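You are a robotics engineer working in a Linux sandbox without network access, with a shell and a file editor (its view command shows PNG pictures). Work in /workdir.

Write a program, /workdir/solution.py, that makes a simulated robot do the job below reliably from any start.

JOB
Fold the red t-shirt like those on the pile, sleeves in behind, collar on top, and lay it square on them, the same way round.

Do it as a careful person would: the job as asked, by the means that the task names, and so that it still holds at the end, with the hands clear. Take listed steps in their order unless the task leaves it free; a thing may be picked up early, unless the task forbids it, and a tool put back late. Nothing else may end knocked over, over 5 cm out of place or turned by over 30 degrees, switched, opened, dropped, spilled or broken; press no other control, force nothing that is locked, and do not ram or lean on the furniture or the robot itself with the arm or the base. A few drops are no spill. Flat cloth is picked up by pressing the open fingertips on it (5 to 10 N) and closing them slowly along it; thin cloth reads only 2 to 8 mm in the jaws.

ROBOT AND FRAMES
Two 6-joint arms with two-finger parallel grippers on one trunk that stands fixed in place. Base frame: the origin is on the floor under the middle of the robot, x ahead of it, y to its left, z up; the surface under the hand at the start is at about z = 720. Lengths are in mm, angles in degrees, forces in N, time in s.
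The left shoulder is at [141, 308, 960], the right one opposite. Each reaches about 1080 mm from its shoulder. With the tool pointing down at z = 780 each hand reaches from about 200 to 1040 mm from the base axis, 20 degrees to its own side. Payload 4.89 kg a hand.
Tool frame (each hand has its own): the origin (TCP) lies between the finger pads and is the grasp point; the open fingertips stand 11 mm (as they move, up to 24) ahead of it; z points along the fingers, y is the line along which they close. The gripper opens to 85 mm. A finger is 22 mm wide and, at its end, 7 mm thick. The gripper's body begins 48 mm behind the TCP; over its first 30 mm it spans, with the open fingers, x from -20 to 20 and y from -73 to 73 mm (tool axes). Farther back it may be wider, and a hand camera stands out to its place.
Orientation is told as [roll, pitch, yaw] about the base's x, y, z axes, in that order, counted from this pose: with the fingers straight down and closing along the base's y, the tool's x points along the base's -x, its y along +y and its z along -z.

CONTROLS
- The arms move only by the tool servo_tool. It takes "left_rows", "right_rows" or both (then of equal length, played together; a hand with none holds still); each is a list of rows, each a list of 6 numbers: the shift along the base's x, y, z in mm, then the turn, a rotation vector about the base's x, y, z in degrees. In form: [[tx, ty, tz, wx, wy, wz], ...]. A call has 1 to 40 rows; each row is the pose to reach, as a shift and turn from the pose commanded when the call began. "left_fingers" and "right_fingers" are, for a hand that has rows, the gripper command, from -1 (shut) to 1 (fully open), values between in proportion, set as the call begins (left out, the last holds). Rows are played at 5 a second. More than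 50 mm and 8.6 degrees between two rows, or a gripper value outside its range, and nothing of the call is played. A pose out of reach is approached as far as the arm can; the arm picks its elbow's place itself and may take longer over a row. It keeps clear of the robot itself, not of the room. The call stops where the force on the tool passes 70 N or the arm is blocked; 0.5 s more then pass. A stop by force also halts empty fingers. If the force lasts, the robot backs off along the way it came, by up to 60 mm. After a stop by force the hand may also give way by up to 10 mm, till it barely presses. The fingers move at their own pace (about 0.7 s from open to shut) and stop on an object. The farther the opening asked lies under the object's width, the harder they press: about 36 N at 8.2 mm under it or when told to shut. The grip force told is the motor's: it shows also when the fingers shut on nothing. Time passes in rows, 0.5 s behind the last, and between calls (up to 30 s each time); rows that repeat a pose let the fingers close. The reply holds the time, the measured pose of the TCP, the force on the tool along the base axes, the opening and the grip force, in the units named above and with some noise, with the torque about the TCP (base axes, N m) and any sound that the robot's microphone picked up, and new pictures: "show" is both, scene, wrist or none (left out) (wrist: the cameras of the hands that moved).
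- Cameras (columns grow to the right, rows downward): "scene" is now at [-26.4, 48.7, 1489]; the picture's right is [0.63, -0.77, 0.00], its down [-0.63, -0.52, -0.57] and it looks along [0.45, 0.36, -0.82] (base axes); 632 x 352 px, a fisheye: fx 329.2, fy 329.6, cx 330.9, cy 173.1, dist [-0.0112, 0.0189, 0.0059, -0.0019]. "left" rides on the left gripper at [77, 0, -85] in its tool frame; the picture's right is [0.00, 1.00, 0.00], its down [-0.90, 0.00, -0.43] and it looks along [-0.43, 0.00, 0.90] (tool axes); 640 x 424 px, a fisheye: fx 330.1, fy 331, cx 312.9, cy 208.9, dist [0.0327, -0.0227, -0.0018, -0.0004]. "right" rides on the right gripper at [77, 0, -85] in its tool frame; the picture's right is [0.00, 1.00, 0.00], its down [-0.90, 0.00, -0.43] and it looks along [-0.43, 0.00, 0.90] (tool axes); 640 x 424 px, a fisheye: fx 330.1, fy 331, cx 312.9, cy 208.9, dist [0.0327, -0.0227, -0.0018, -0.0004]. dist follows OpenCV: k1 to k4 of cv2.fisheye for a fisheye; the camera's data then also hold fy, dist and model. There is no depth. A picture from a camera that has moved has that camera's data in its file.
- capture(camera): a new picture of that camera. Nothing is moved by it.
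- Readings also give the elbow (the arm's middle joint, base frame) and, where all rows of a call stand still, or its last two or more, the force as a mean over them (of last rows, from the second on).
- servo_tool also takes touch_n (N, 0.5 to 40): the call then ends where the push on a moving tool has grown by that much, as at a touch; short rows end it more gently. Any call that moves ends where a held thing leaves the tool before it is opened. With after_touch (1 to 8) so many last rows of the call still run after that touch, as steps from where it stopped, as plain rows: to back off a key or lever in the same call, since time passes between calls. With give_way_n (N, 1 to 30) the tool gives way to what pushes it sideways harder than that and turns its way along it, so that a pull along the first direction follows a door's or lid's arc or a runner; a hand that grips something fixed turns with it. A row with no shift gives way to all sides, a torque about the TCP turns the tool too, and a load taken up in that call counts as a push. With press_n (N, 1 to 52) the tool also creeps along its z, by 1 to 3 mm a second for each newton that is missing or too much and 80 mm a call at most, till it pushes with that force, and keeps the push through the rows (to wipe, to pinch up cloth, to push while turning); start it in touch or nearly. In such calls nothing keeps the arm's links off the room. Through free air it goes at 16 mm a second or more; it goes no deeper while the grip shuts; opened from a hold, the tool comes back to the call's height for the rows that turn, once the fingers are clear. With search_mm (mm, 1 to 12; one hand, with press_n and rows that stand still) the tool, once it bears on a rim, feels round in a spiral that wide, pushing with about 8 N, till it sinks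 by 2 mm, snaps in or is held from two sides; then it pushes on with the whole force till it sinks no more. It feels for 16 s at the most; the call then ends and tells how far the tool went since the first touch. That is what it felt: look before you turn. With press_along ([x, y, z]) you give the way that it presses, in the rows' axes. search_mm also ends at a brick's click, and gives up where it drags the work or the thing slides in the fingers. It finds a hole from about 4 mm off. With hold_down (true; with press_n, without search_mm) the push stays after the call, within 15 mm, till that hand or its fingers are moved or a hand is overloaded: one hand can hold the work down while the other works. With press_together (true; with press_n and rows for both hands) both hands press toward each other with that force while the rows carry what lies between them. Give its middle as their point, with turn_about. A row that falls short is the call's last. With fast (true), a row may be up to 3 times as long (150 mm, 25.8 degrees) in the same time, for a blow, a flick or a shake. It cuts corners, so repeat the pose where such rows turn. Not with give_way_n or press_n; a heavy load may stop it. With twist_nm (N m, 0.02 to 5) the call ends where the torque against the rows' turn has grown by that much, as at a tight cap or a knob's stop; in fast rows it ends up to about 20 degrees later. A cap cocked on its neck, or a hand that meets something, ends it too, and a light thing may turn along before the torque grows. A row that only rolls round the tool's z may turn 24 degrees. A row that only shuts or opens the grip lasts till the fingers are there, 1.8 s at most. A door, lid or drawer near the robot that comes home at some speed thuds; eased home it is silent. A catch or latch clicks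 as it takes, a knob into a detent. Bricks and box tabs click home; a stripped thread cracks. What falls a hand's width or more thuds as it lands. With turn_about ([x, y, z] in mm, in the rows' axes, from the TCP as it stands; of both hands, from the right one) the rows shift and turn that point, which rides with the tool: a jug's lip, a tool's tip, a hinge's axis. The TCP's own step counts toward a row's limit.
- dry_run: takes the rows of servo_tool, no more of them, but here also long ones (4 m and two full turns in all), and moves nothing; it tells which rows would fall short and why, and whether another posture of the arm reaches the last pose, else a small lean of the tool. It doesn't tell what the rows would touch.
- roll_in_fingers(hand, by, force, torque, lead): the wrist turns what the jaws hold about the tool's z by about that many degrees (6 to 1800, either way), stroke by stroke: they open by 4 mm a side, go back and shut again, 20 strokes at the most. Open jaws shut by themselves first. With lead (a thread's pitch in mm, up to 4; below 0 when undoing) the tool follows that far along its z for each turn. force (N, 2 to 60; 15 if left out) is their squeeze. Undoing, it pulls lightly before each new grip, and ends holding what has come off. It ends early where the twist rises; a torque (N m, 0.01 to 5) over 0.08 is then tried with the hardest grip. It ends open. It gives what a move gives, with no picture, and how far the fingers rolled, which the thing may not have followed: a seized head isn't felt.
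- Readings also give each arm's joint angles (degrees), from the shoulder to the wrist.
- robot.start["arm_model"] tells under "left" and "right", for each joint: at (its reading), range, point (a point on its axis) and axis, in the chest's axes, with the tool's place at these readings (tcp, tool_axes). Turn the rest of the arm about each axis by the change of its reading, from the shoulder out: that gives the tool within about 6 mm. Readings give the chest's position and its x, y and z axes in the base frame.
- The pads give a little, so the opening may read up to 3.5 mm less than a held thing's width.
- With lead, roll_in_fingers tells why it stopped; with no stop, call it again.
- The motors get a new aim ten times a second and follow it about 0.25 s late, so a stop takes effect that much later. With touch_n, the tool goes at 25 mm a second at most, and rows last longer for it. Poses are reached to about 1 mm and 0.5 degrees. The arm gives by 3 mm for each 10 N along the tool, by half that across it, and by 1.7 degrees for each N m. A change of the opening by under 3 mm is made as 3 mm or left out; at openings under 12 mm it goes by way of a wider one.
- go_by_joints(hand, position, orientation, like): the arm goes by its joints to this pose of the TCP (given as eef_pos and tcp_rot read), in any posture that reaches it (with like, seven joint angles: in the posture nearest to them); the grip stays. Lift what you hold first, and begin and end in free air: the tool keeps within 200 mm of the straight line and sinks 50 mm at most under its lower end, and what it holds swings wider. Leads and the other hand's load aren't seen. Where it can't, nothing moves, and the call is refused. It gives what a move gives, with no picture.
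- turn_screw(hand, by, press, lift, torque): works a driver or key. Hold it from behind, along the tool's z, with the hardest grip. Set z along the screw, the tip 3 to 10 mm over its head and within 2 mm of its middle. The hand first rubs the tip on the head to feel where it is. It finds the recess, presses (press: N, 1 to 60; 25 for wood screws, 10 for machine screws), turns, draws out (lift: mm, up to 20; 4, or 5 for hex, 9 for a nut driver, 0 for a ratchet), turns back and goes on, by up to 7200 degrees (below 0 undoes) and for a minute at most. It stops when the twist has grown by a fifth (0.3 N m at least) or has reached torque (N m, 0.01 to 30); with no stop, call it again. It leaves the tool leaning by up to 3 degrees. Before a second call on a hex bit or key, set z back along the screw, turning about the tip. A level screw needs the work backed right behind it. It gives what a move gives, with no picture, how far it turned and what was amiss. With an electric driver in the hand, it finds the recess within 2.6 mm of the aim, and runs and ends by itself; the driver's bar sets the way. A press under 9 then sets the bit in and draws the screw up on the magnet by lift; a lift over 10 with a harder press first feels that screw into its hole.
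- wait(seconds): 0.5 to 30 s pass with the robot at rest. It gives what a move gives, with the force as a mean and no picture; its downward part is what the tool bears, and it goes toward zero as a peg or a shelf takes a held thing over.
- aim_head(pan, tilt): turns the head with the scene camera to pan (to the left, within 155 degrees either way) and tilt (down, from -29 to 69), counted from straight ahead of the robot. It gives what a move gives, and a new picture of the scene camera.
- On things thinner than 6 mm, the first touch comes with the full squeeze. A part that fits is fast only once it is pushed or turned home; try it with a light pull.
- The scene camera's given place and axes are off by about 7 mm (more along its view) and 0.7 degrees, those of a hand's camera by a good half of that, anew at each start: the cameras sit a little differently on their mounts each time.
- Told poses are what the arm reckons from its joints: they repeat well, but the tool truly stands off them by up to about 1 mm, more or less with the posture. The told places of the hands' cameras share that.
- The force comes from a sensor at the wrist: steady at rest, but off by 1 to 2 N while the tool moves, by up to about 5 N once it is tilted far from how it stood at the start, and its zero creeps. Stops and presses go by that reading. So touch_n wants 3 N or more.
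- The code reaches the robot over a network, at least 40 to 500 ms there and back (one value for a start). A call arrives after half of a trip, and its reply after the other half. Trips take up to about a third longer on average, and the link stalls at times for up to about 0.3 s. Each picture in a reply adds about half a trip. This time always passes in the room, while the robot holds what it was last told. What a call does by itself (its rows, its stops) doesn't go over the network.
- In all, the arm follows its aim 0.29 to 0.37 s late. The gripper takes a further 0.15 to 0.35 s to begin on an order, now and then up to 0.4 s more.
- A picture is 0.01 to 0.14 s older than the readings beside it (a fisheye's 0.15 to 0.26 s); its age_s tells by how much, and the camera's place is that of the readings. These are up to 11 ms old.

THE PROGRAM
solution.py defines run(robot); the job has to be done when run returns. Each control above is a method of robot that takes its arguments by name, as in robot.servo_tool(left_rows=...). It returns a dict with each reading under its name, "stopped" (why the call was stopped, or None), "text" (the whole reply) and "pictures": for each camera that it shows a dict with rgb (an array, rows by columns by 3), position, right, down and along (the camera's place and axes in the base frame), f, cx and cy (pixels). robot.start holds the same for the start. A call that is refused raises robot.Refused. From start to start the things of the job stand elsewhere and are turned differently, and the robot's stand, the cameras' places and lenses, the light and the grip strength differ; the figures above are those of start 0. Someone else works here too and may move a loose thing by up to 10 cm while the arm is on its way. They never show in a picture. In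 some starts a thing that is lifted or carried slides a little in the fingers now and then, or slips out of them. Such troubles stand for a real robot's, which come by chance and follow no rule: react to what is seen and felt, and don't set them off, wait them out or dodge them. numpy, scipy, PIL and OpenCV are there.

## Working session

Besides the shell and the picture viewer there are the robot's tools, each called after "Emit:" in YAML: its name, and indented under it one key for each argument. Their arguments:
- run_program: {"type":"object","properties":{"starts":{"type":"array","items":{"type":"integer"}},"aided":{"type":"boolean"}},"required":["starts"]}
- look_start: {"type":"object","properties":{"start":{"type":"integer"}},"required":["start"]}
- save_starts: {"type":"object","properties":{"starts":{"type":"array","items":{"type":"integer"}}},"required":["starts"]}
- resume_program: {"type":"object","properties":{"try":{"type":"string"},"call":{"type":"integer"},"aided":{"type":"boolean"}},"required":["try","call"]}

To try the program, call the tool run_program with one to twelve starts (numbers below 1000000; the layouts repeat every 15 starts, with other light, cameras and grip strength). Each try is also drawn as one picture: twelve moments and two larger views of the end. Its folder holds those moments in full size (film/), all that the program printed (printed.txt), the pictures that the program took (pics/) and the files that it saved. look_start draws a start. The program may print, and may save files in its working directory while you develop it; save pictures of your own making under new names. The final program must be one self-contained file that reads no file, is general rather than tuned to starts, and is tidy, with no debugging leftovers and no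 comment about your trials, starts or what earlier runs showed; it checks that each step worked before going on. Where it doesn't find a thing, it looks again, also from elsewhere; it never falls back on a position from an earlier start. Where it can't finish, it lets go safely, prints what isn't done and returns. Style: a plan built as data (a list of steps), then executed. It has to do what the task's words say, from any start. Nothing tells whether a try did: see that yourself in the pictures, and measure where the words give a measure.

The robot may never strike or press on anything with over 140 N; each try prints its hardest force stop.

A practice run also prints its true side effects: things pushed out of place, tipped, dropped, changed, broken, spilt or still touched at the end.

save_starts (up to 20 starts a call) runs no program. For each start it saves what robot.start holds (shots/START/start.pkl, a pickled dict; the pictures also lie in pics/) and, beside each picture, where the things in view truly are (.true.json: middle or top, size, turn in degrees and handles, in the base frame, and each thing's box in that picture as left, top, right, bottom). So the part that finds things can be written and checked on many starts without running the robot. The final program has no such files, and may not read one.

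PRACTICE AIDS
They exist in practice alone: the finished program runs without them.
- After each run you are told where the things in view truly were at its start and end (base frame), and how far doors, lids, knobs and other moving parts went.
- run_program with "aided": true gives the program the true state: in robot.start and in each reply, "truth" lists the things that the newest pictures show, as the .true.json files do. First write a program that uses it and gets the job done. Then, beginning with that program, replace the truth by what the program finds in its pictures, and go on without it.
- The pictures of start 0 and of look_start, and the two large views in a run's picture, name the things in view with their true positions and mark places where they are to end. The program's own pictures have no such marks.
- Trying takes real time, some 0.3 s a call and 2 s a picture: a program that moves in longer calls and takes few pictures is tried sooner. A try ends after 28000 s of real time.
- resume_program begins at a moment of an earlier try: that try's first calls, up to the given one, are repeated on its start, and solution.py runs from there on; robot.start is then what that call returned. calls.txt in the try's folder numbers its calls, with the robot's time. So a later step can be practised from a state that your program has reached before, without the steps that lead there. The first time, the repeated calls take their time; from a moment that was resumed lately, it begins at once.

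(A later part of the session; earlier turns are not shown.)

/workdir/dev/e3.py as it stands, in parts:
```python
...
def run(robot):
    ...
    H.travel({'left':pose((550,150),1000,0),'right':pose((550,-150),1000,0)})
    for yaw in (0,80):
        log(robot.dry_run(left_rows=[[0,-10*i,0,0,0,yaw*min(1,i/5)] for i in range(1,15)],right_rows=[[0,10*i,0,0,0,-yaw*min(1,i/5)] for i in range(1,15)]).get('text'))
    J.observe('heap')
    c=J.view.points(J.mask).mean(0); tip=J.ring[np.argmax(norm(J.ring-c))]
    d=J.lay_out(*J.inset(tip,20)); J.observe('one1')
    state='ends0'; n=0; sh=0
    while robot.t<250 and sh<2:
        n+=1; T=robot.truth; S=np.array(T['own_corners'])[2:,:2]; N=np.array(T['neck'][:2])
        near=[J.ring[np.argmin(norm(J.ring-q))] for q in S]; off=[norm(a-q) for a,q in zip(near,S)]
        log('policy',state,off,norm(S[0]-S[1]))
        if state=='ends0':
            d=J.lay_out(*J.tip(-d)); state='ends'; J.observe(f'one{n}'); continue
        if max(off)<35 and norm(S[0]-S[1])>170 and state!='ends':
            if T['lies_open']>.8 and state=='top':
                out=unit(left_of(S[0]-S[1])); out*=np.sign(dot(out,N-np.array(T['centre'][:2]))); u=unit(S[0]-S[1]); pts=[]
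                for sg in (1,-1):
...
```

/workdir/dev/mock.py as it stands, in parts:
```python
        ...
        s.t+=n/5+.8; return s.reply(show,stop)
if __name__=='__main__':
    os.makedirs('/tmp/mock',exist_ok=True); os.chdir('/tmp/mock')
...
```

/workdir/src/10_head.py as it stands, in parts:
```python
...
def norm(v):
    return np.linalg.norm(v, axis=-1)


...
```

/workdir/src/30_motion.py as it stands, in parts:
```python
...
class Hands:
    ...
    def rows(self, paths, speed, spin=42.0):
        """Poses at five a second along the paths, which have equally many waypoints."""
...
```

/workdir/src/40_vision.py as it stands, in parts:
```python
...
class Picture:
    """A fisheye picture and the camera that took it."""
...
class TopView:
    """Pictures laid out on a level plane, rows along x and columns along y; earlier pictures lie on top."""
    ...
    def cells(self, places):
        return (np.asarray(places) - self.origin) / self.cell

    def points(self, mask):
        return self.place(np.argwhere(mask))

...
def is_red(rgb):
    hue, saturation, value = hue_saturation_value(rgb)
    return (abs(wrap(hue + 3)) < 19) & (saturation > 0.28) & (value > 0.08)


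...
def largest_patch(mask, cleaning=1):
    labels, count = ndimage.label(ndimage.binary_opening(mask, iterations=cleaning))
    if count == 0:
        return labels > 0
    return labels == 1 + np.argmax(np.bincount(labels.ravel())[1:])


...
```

```bash
cd /workdir; ls -l --time-style=full-iso runs/005_*/printed.txt | awk '{print $7}' | cut -c1-8 | tr '\n' ' '; echo; grep -h '^cal' runs/005_*/log.txt | sed 's/array//g' | cut -c1-100 | head -5; sed -n '/^cal/,/^obs heap/p' runs/005_start3/log.txt | cut -c1-400 | head -22; tail -4 runs/005_start4/log.txt| cut -c1-330;  tail -4 runs/005_start14/log.txt| cut -c1-330; grep -B3 -A2 'STOP.*70\|STOP.*passed\|STOP.*limit' runs/005_start10/log.txt | cut -c1-300
cat > dev/obs.py <<'E'
import glob,pickle,types,sys
exec(''.join(open(f).read() for f in sorted(glob.glob('/workdir/src/[1-5]*.py'))))
def stream(f):
    with open(f,'rb') as h:
        while True:
            try: yield pickle.load(h)
            except EOFError: return
def pic(d):
    p=Picture.__new__(Picture); p.__dict__.update(d); return p
def observations(run):
    for tag,n,ps,T,*more in stream(run+'/obs.pkl'): yield tag,n,[pic(p) for p in ps],T
def tile(pics,T,label,half=320,cell=2.5,z=723,mid=None,marks=True):
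    if mid is None:
        v=TopView(pics,(580,0),800,z,5.); P=v.points(largest_patch(is_red(v.rgb))); mid=(P.min(0)+P.max(0))/2
    v=TopView(pics,mid,half,z,cell); im=np.ascontiguousarray(v.rgb[::-1,::-1]); n=len(im)
    px=lambda p:tuple(int(round(x)) for x in (n-1-v.cells(np.array(p)[:2]))[::-1])
    if T and marks:
        for c,p in zip(((0,255,255),(0,255,255),(255,255,0),(255,255,0),(255,255,255)),T['own_corners']+[T['neck']]): cv2.circle(im,px(p),2,c,-1)
    cv2.putText(im,label,(2,12),0,.42,(255,255,255),1); return im,px
def grid(rows,out):
    n=max(map(len,rows)); z=np.zeros_like(rows[0][0])
    cv2.imwrite(out,np.vstack([np.hstack(r+[z]*(n-len(r))) for r in rows])[...,::-1])
if __name__=='__main__':
    grid([[tile(ps,T,f"{r.split('start')[1]} {tag} #{n} {T['lies_open'] if T else ''}",300,2.8)[0] for tag,n,ps,T in observations(r) if tag!='heap'][:8] for r in sys.argv[2:]],sys.argv[1])
E
python3 dev/obs.py view/a.png runs/005_start{0,1,3,4,5,6}; python3 dev/obs.py view/b.png runs/005_start{7,9,10,12,13,14}
```

```text
09:33:53 09:38:47 09:33:20 09:33:36 09:36:29 08:58:04 09:39:18 09:22:27 09:35:45 09:38:43 09:35:32 09:34:58 
cal {'left': ([-1.80402984,  2.30620759]), 'right': ([1.50979246, 8.15178275])}
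cal {'left': ([-1.35538013, -1.72994323]), 'right': ([ 4.10388519, -6.79239718])}
cal {'left': ([-3.48207385,  0.06616564]), 'right': ([-7.93125389, -3.81263556])}
cal {'left': ([-2.73094652, -5.79949425]), 'right': ([-1.31216543, -2.26853929])}
cal {'left': ([-1.45121722,  0.68171159]), 'right': ([4.35886104, 0.02655998])}
cal {'left': array([-1.98476506, -0.37814923]), 'right': array([ 2.91180523, -2.08097375])}
#19 start capture {'camera': 'right'}
#20 [56] t=19.3 start n=0 pan=5.17 tilt=40 
#21 [58] t=21.7 start n=8 fast=True  |l 549 150 999.6 r 0 0 0 F -1 0 1 w85.1 |r 550 -150 1000.0 r 0 -0 -0 F 0 0 0 w85.1
      left joints allow a turn about the tool's z of: [190.0, -160.0] / right joints allow a turn about the tool's z of: [160.0, -190.0]
every row is in reach
every row is in reach
#22 [61] t=23.7 heap n=6 fast=True left_fingers=1.0 right_fingers=1.0  |l 601 167 1220.0 r -12 0 5 F 0 1 0 w85.1 |r 612 -63 1220.1 r 13 -1 5 F 0 -1 1 w85.1
      left joints allow a turn about the tool's z of: [180.0, -160.0] / right joints allow a turn about the tool's z of: [160.0, -180.0]
#23 heap capture {'camera': 'left'}
#24 heap capture {'camera': 'right'}
obs heap [674.  75.] area 37180 {'name': 'red t-shirt', 'centre': [680.0, 63.0, 746.0], 'corners': [[604.0, -3.0, 751.0], [760.0, -46.0, 727.0], [734.0, 164.0, 728.0], [577.0, 118.0, 725.0]], 'top_z': 793.0, 'own_corners': [[696.0, 53.0, 721.0], [674.0, 116.0, 721.0], [659.0, 155.0, 725.0], [731.0, -22.0, 721.0]], 'lies_open': 0.24, 'neck': [701.0, 176.0, 721.0]}
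         0.        ,   0.        ])}
lay_out 26 right [261. 373. 744. 136.   0.   0.] [ 381.  373. 1260.   90.   12.   30.] [ 381. -167.  752.   90.    0.    0.]
#98 [2000] t=189.0 one5> n=9 fast=True right_fingers=0.06  |l 488 463 1220.3 r -0 -0 6 F 0 0 0 w84.8 |r 263 370 815.6 r -0 0 135 F 0 -0 0 w44.8
      right hand out of reach, approached as far as the arm can: row 9 (row 9: the arm would meet the other arm; short by 17.0 mm and 1.0 degrees) / left joints allow a turn about the tool's z of: [150.0, -190.0] / right joints allow a turn about the tool's z of: [80.0, -100.0]
#39 [533] t=77.3 one1> n=8 left_fingers=0.06 STOP row 6 (left hand): the arm was blocked (forearm on something out |l 377 502 779.2 r 0 0 105 F 1 -1 0 w45.2
      left joints allow a turn about the tool's z of: [240.0, -110.0] / the left forearm leant on something, up to 65 N / hardest press of base, trunk or arm so far: 59 N / stops so far: 2
#40 [534] t=78.3 one1 n=11 fast=True left_fingers=1.0 right_fingers=1.0 STOP row 2 (left hand): the arm was blocked (forearm on something out |l 375 501 779.8 r 1 0 104 F -1 0 0 w85.3 |r 481 -509 1220.6 r 0 0 -12 F -0 -1 -0 w85.3
      left joints allow a turn about the tool's z of: [240.0, -110.0] / right joints allow a turn about the tool's z of: [190.0, -150.0] / the left forearm leant on something, up to 53 N / hardest press of base, trunk or arm so far: 59 N / stops so far: 3
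      left joints allow a turn about the tool's z of: [90.0, -250.0]
#46 [616] t=93.5 one1> n=7 touch_n=6 STOP row 7 (right hand): the force on the tool changed by as much as  |r 362 -311 741.8 r -0 0 -103 F 0 1 2 w45.1
      right joints allow a turn about the tool's z of: [70.0, -270.0]
#47 [645] t=95.2 one1> n=1 left_fingers=-1.0 right_fingers=-1.0 STOP row 1 (right hand): the force on the tool passed its limit at 70 |l 563 80 747.3 r -0 -0 -101 F -1 -0 4 w6.5 |r 362 -311 744.3 r 0 0 -103 F 0 1 1 w3.2
      left joints allow a turn about the tool's z of: [90.0, -250.0] / right joints allow a turn about the tool's z of: [70.0, -270.0] / stops so far: 1, the hardest at 70 N
#48 [740] t=99.6 one1> n=13   |l 267 214 1158.1 r 0 0 -59 F -0 -1 -1 w3.5 |r 378 -203 1159.3 r -0 0 -61 F 0 1 0 w3.2
```

View /workdir/view/a.png

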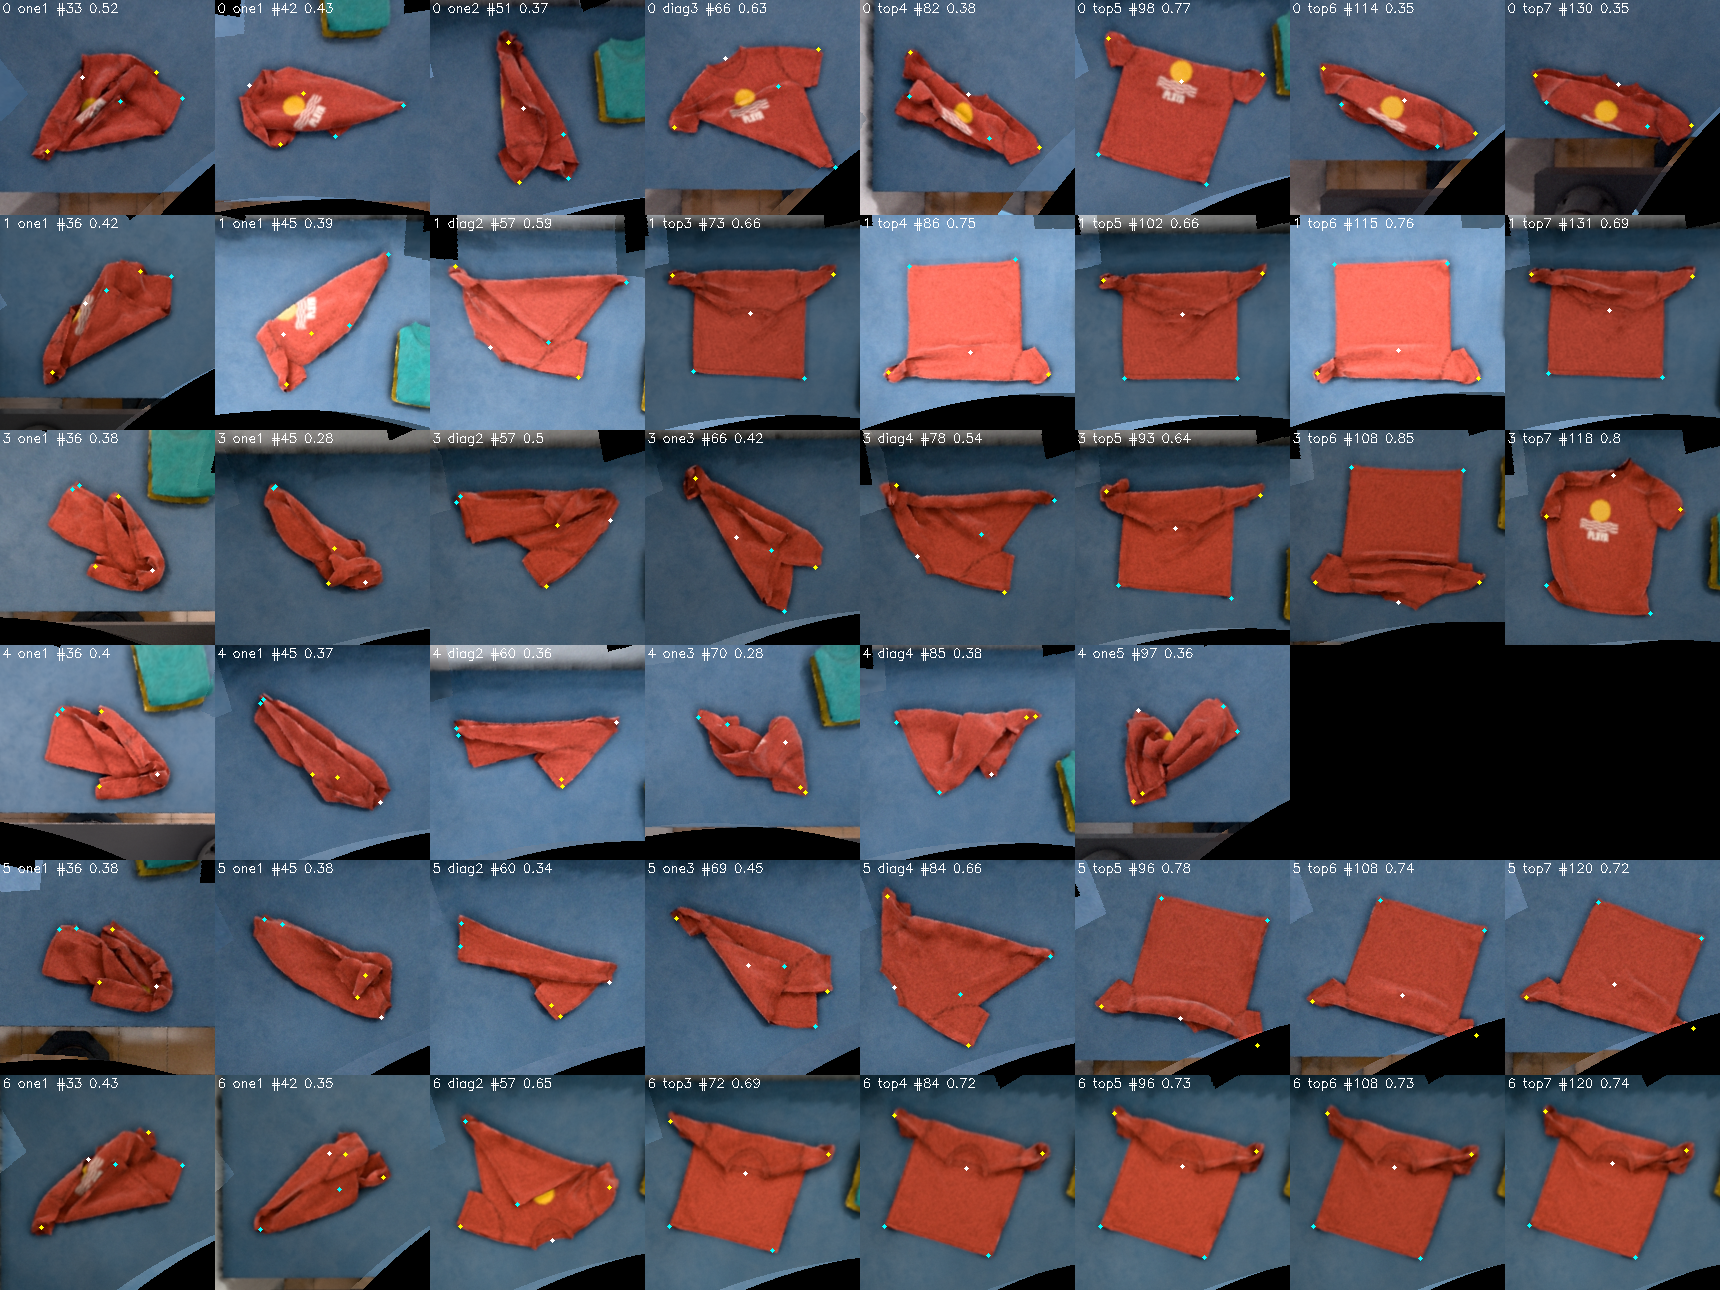

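View /workdir/view/b.png

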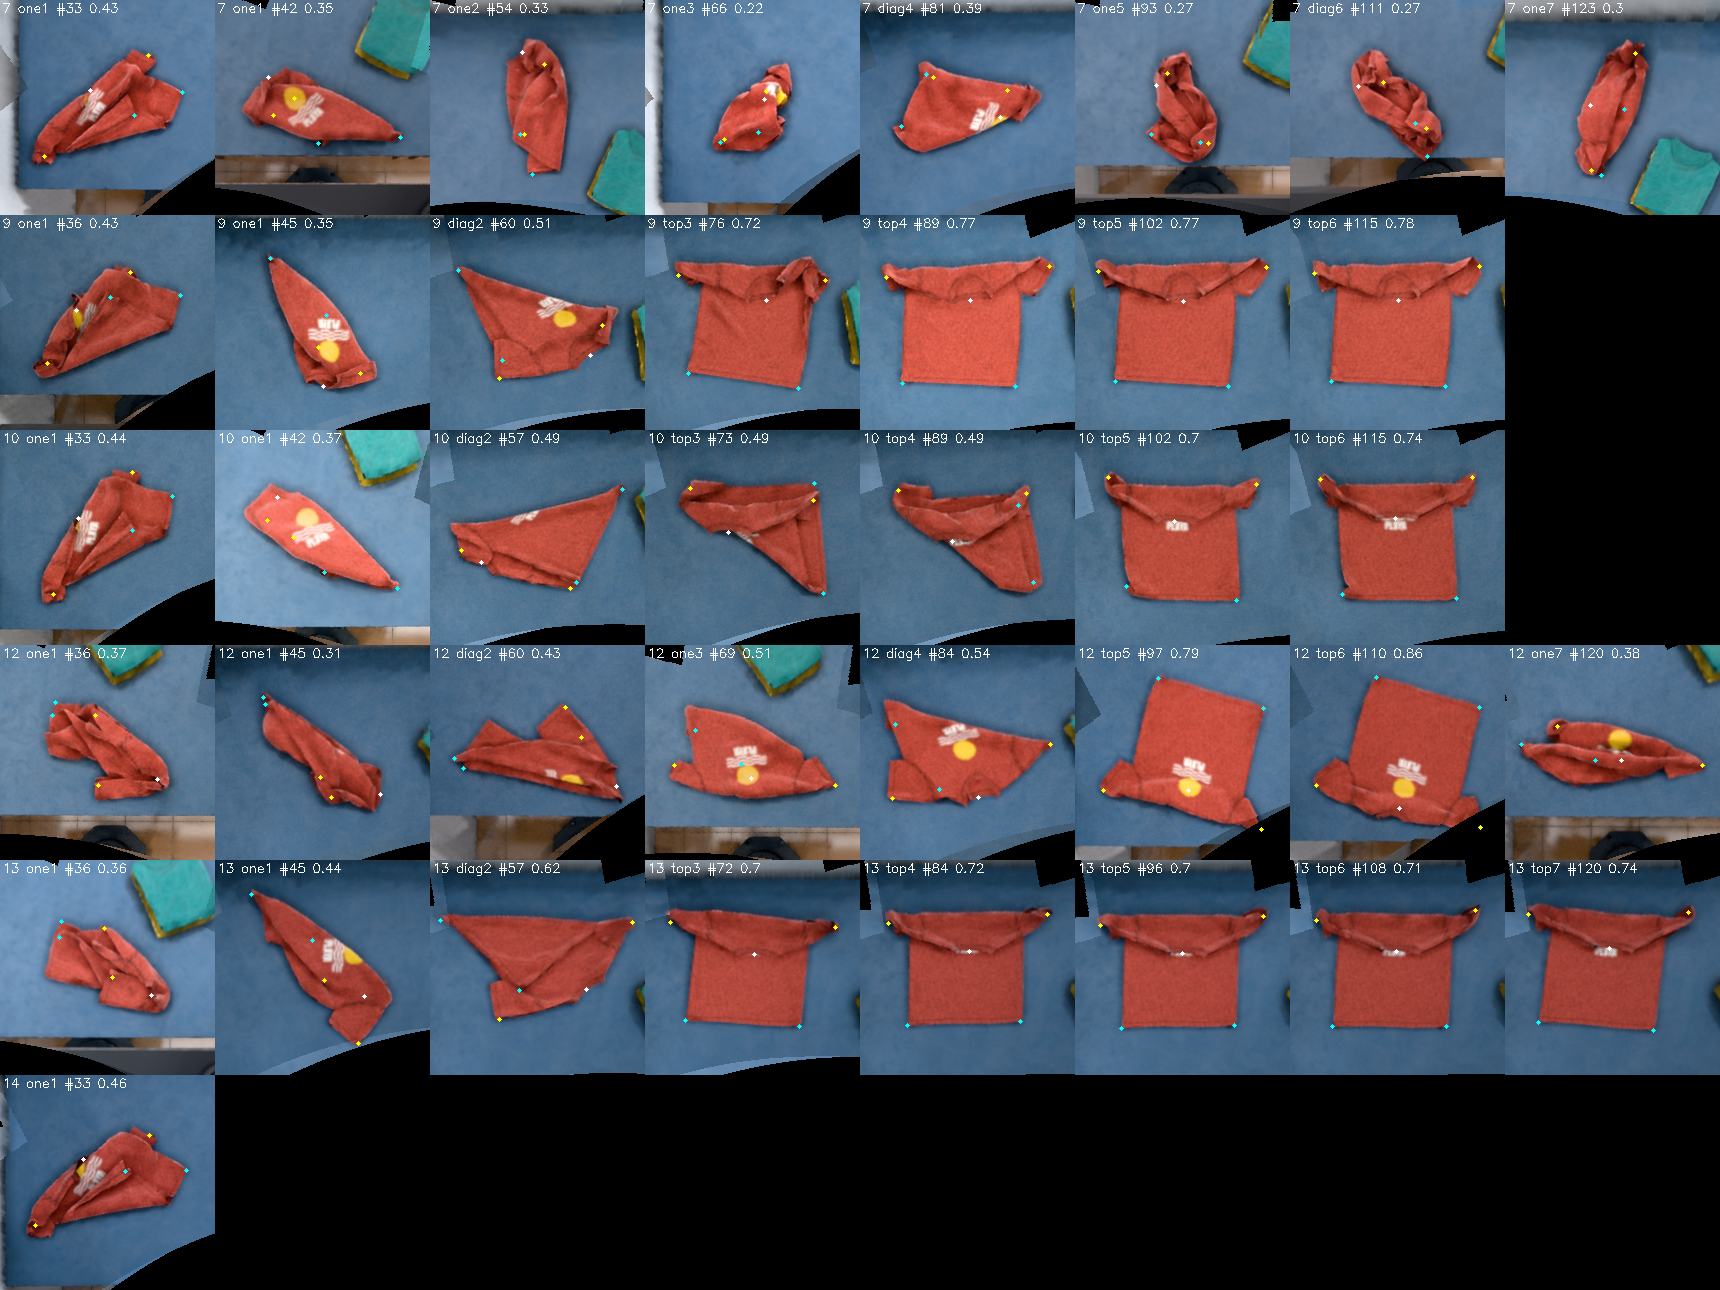

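```bash
cd /workdir; sed -n '/^obs diag2/,/^obs top4/p' runs/005_start13/log.txt | grep -v 'joints allow\|capture\|^ \|^obs' | cut -c1-190 | head -24; echo; for s in 10 4 7; do grep -h 'touch_n=6\|fingers=-1' runs/005_start$s/log.txt | sed 's/STOP row \([0-9]*\).*as much as/T\1/; s/left_fingers=-1.0//; s/right_fingers=-1.0//; s/ r [-0-9]* [-0-9]* / y/g; s/touch_n=6//' | cut -c1-130 | head -14; done; grep -h 'stretched' runs/005_start{1,13,6,9}/log.txt | cut -c11-13 | tr '\n' ' '; grep -A1 '^#3[5-8] ' runs/005_start14/log.txt | grep -v 'joints allow a turn about the tool.s z of: [^/]*$' | cut -c1-260; grep ^mat runs/005_start14/log.txt
```

```text
policy diag [np.float64(2.8161886384032755), np.float64(3.3765426060293864)] 460.02717311045876
spread pinch room 35 {'left': array([587.62971905, 188.69834868, 744.        ,  65.85067663,
spread 36 [831.57689667  98.06243896] 90.0 [1. 0.] gap 428.48606248064675
#58 [927] t=115.9 diag2> n=8 fast=True left_fingers=-0.06 right_fingers=-0.06  |l 587 189 798.6 r 0 -0 66 F -1 -0 0 w40.1 |r 834 -162 799.8 r 0 -0 17 F 0 -0 -0 w40.3
#59 [930] t=116.8 diag2> n=1   |l 587 188 767.8 r 0 -0 66 F -1 -0 1 w40.1 |r 834 -161 769.8 r 0 0 17 F 0 -0 1 w40.3
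#60 [954] t=118.9 diag2> n=7 touch_n=6 STOP row 7 (left hand): the force on the tool changed by as much as w |l 588 188 744.7 r 0 -0 66 F -2 -0 2 w40.1
#61 [988] t=121.1 diag2> n=7 touch_n=6 STOP row 7 (right hand): the force on the tool changed by as much as  |r 835 -162 746.8 r 0 -0 17 F -0 -1 2 w40.3
#62 [1024] t=122.6 diag2> n=1 left_fingers=-1.0 right_fingers=-1.0  |l 588 188 746.5 r -0 -0 66 F -0 -0 3 w3.1 |r 835 -161 748.4 r 0 -0 17 F -1 0 5 w3.1
#63 [1106] t=127.4 diag2> n=16   |l 342 308 1200.5 r 0 0 31 F -1 -1 -1 w3.1 |r 342 -111 1199.4 r -0 0 -19 F 0 0 -0 w2.9
#64 [1124] t=128.7 diag2> n=2 touch_n=3.5  |l 342 323 1200.6 r 0 0 31 F -0 -2 -1 w3.1 |r 342 -127 1199.2 r -0 0 -19 F 0 2 0 w2.9
stretched 436.0
#65 [1199] t=132.7 diag2> n=16   |l 832 316 750.4 r 0 0 31 F -1 -1 1 w3.1 |r 831 -120 748.6 r -0 0 -19 F -1 0 4 w2.9
#66 [1258] t=136.6 diag2> n=9 left_fingers=0.06 right_fingers=0.06  |l 873 316 850.7 r 0 0 31 F -1 -0 -1 w45.6 |r 872 -120 847.9 r -0 0 -19 F 0 -0 -0 w45.1
#67 [1266] t=140.6 top3 n=9 fast=True left_fingers=1.0 right_fingers=1.0  |l 558 198 1221.0 r -12 0 9 F -1 -0 -1 w85.2 |r 587 -29 1219.4 r 13 -0 9 F 0 -0 -0 w85.2
#70 [1273] t=142.7 top3 n=4 fast=True left_fingers=1.0 right_fingers=1.0  |l 648 204 1220.1 r -12 0 8 F -1 -1 -1 w85.2 |r 620 -61 1219.3 r 15 -6 7 F -0 -0 -0 w85.2
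policy top [np.float64(6.055795304783067), np.float64(7.779485086397659)] 460.2781767583599
spread pinch room 39 {'left': array([876.03087894, 313.49151314, 744.        ,  14.60024778,
spread 35 [831.57689667  98.06243896] 90.0 [1. 0.] gap 429.317952339998
#73 [1284] t=147.6 top3> n=8 fast=True left_fingers=-0.06 right_fingers=-0.06  |l 877 314 801.0 r -0 0 15 F -0 0 -0 w40.3 |r 848 -115 799.1 r -0 0 -6 F 0 -0 0 w40.3
#74 [1291] t=148.6 top3> n=1   |l 877 314 769.9 r -0 0 15 F -1 -1 -0 w40.3 |r 848 -115 767.9 r -0 0 -6 F 0 -1 -0 w40.3
#75 [1323] t=150.9 top3> n=7 touch_n=6 STOP row 7 (left hand): the force on the tool changed by as much as w |l 877 313 746.4 r -0 0 15 F -1 1 2 w40.3
#76 [1373] t=153.0 top3> n=7 touch_n=6 STOP row 7 (right hand): the force on the tool changed by as much as  |r 848 -115 747.9 r 0 0 -6 F -0 -0 2 w40.3
#77 [1523] t=158.7 top3> n=1 left_fingers=-1.0 right_fingers=-1.0  |l 877 312 748.9 r -0 0 15 F -1 -2 4 w6.5 |r 848 -114 749.0 r 0 0 -6 F 0 1 5 w3.1
#78 [1600] t=162.8 top3> n=17   |l 341 308 1199.0 r 0 -0 18 F -0 -1 -1 w6.0 |r 341 -111 1199.0 r -0 0 -3 F 1 1 -1 w3.1

#27 [107] t=39.9 heap> n=7  T7 w |l 803 31 745.0 y-62 F -1 -0 2 w45.6
#28 [151] t=42.7 heap> n=1   |l 802 31 747.3 y-62 F -1 0 6 w4.3
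#36 [372] t=65.6 one1> n=7  T7 w |l 607 157 744.5 y-54 F -1 0 2 w44.8
#37 [400] t=68.7 one1> n=1   |l 607 157 746.3 y-54 F -1 -1 7 w3.2
#45 [585] t=91.1 one1> n=7  T7 w |l 564 80 744.8 y-101 F 0 -0 2 w45.1
#46 [616] t=93.5 one1> n=7  T7  |r 362 -311 741.8 y-103 F 0 1 2 w45.1
#47 [645] t=95.2 one1> n=1   STOP row 1 (right hand): the force on the tool passed its limit at 70 |l 563 80 747.3 y-101 F -1 -0 4
#60 [989] t=125.3 diag2> n=7  T7 w |l 679 307 747.9 y24 F -1 0 3 w40.0
#61 [1034] t=127.8 diag2> n=7  T7  |r 583 20 746.7 y-74 F -0 -0 2 w40.5
#62 [1078] t=129.7 diag2> n=1    |l 679 306 749.3 y24 F 0 -1 4 w3.2 |r 583 20 748.4 y-74 F 2 1 6 w3.5
#76 [1543] t=163.8 top3> n=7  T7 w |l 826 358 747.7 y-49 F -0 0 3 w40.5
#77 [1578] t=166.1 top3> n=7  T7  |r 801 22 749.0 y10 F -0 -0 2 w40.0
#78 [1622] t=167.8 top3> n=1    |l 825 358 748.8 y-49 F -1 -1 4 w3.5 |r 801 22 750.7 y10 F 0 -0 5 w4.1
#92 [1942] t=200.7 top4> n=7  T7 w |l 821 330 744.9 y-37 F -1 -0 2 w40.5
#27 [99] t=33.1 heap> n=7  T7 w |l 564 210 741.8 y-56 F 0 0 1 w45.5
#28 [143] t=36.5 heap> n=1   |l 563 210 744.1 y-56 F -1 0 8 w3.6
#39 [388] t=58.8 one1> n=7  T7 w |l 458 7 746.2 y57 F 1 -0 3 w45.2
#40 [417] t=61.4 one1> n=1   |l 459 7 748.4 y57 F 0 0 8 w5.2
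#48 [642] t=81.3 one1> n=7  T7 w |l 822 360 743.3 y34 F 0 0 2 w45.2
#49 [684] t=83.5 one1> n=7  T7  |r 553 46 745.1 y44 F -0 -1 2 w45.2
#50 [814] t=89.2 one1> n=1    |l 822 360 745.7 y34 F 0 0 4 w6.5 |r 552 46 747.1 y45 F -0 -0 7 w4.0
#64 [1113] t=116.1 diag2> n=7  T7 w |l 676 38 745.8 y-176 F 0 0 2 w45.2
#65 [1150] t=118.6 diag2> n=1   |l 676 39 747.4 y-176 F -1 1 6 w4.9
#73 [1363] t=139.0 one3> n=7  T7 w |l 505 106 741.8 y43 F 0 1 1 w44.8
#74 [1402] t=141.2 one3> n=7  T7  |r 298 -168 743.6 y41 F -0 -2 1 w45.2
#75 [1458] t=144.2 one3> n=1    |l 505 106 744.0 y43 F 2 0 2 w3.6 |r 298 -168 746.4 y41 F 0 1 3 w5.2
#88 [1767] t=168.2 diag4> n=7  T7  |r 796 -120 745.4 y77 F -0 -1 2 w45.2
#89 [1788] t=169.7 diag4> n=1   |r 795 -120 747.4 y77 F -2 0 5 w5.2
#27 [98] t=31.3 heap> n=7  T7 w |l 716 48 744.7 y106 F 0 0 2 w45.6
#28 [120] t=32.8 heap> n=1   |l 715 48 747.1 y106 F -1 -0 6 w4.4
#36 [319] t=53.1 one1> n=7  T7 w |l 508 199 744.4 y-68 F -0 0 2 w45.2
#37 [345] t=55.8 one1> n=1   |l 507 199 746.3 y-68 F -3 1 14 w3.2
#45 [511] t=77.4 one1> n=7  T7  |r 342 35 748.9 y-10 F 0 -1 4 w45.6
#46 [562] t=79.8 one1> n=1   |r 342 36 751.4 y-10 F 1 -0 8 w8.0
#57 [899] t=103.6 one2> n=7  T7 w |l 702 -5 745.8 y108 F -0 0 2 w45.6
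#58 [949] t=105.9 one2> n=1   |l 702 -5 747.6 y108 F 1 1 7 w7.2
#69 [1166] t=128.1 one3> n=7  T7 w |l 407 482 743.5 y130 F 0 0 2 w45.2
#70 [1202] t=130.3 one3> n=7  T7  |r 610 302 745.2 y139 F 0 -1 3 w45.6
#71 [1254] t=132.7 one3> n=1    |l 407 482 746.4 y130 F 0 0 3 w7.2 |r 610 302 747.2 y139 F -0 -1 6 w7.6
#84 [1630] t=159.3 diag4> n=7  T7 w |l 866 329 749.9 y-24 F -0 -0 2 w44.8
#85 [1673] t=161.2 diag4> n=1   |l 866 329 751.8 y-24 F -0 -0 6 w9.6
#97 [1933] t=187.9 one5> n=7  T6 w |l 276 -77 753.1 y-149 F -0 0 4 w45.2
503 436 436 433 436 430 506 436 433 422 430 420 459 435 423 414 416 417 418 477 312 436 436 436 #35 [350] t=59.8 one1> n=1   |l 507 107 767.8 r 0 0 105 F -0 1 1 w44.7
#36 [364] t=62.0 one1> n=7 touch_n=6 STOP row 7 (left hand): the force on the tool changed by as much as w |l 507 107 744.3 r 0 0 105 F -0 1 2 w45.2
#37 [416] t=67.9 one1> n=1 left_fingers=-1.0  |l 507 106 746.3 r 0 0 105 F -1 -1 7 w3.6
#38 [508] t=74.7 one1> n=30  STOP row 30 (left hand): the arm was blocked; the commanded pose is n |l 379 500 779.1 r 0 0 105 F 0 1 0 w3.6
      left joints allow a turn about the tool's z of: [240.0, -100.0] / the left forearm leant on something, up to 83 N / stops so far: 1
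mat [[118.0, -837.0], [1016.0, -876.0], [1085.0, 699.0], [187.0, 738.0]]
```

```bash
cd /workdir; cat > dev/v4.py <<'E'
exec(open('dev/obs.py').read().split("if __name__")[0])
ims=[]
for s,tg in ((0,'diag3'),(6,'diag2'),(5,'diag4'),(12,'top6'),(3,'top7'),(13,'diag2')):
    for tag,n,ps,T in observations(f'runs/005_start{s}'):
        if tag==tg: ims.append(tile(ps,T,f'{s} {tag}',275,1.)[0])
grid([ims[:3],ims[3:]],'view/a.png')
for s in (1,6,9,13,5):
    for tag,n,ps,T in observations(f'runs/005_start{s}'):
        c=np.array(T['own_corners'])
        if tag[:3]=='top': print(round(norm(c[0]-c[1])),end=' ')
E
python3 dev/v4.py
```

```text
311 298 316 318 320 295 300 304 310 309 312 313 318 318 319 319 317 317 318 321 303 302 307 
```

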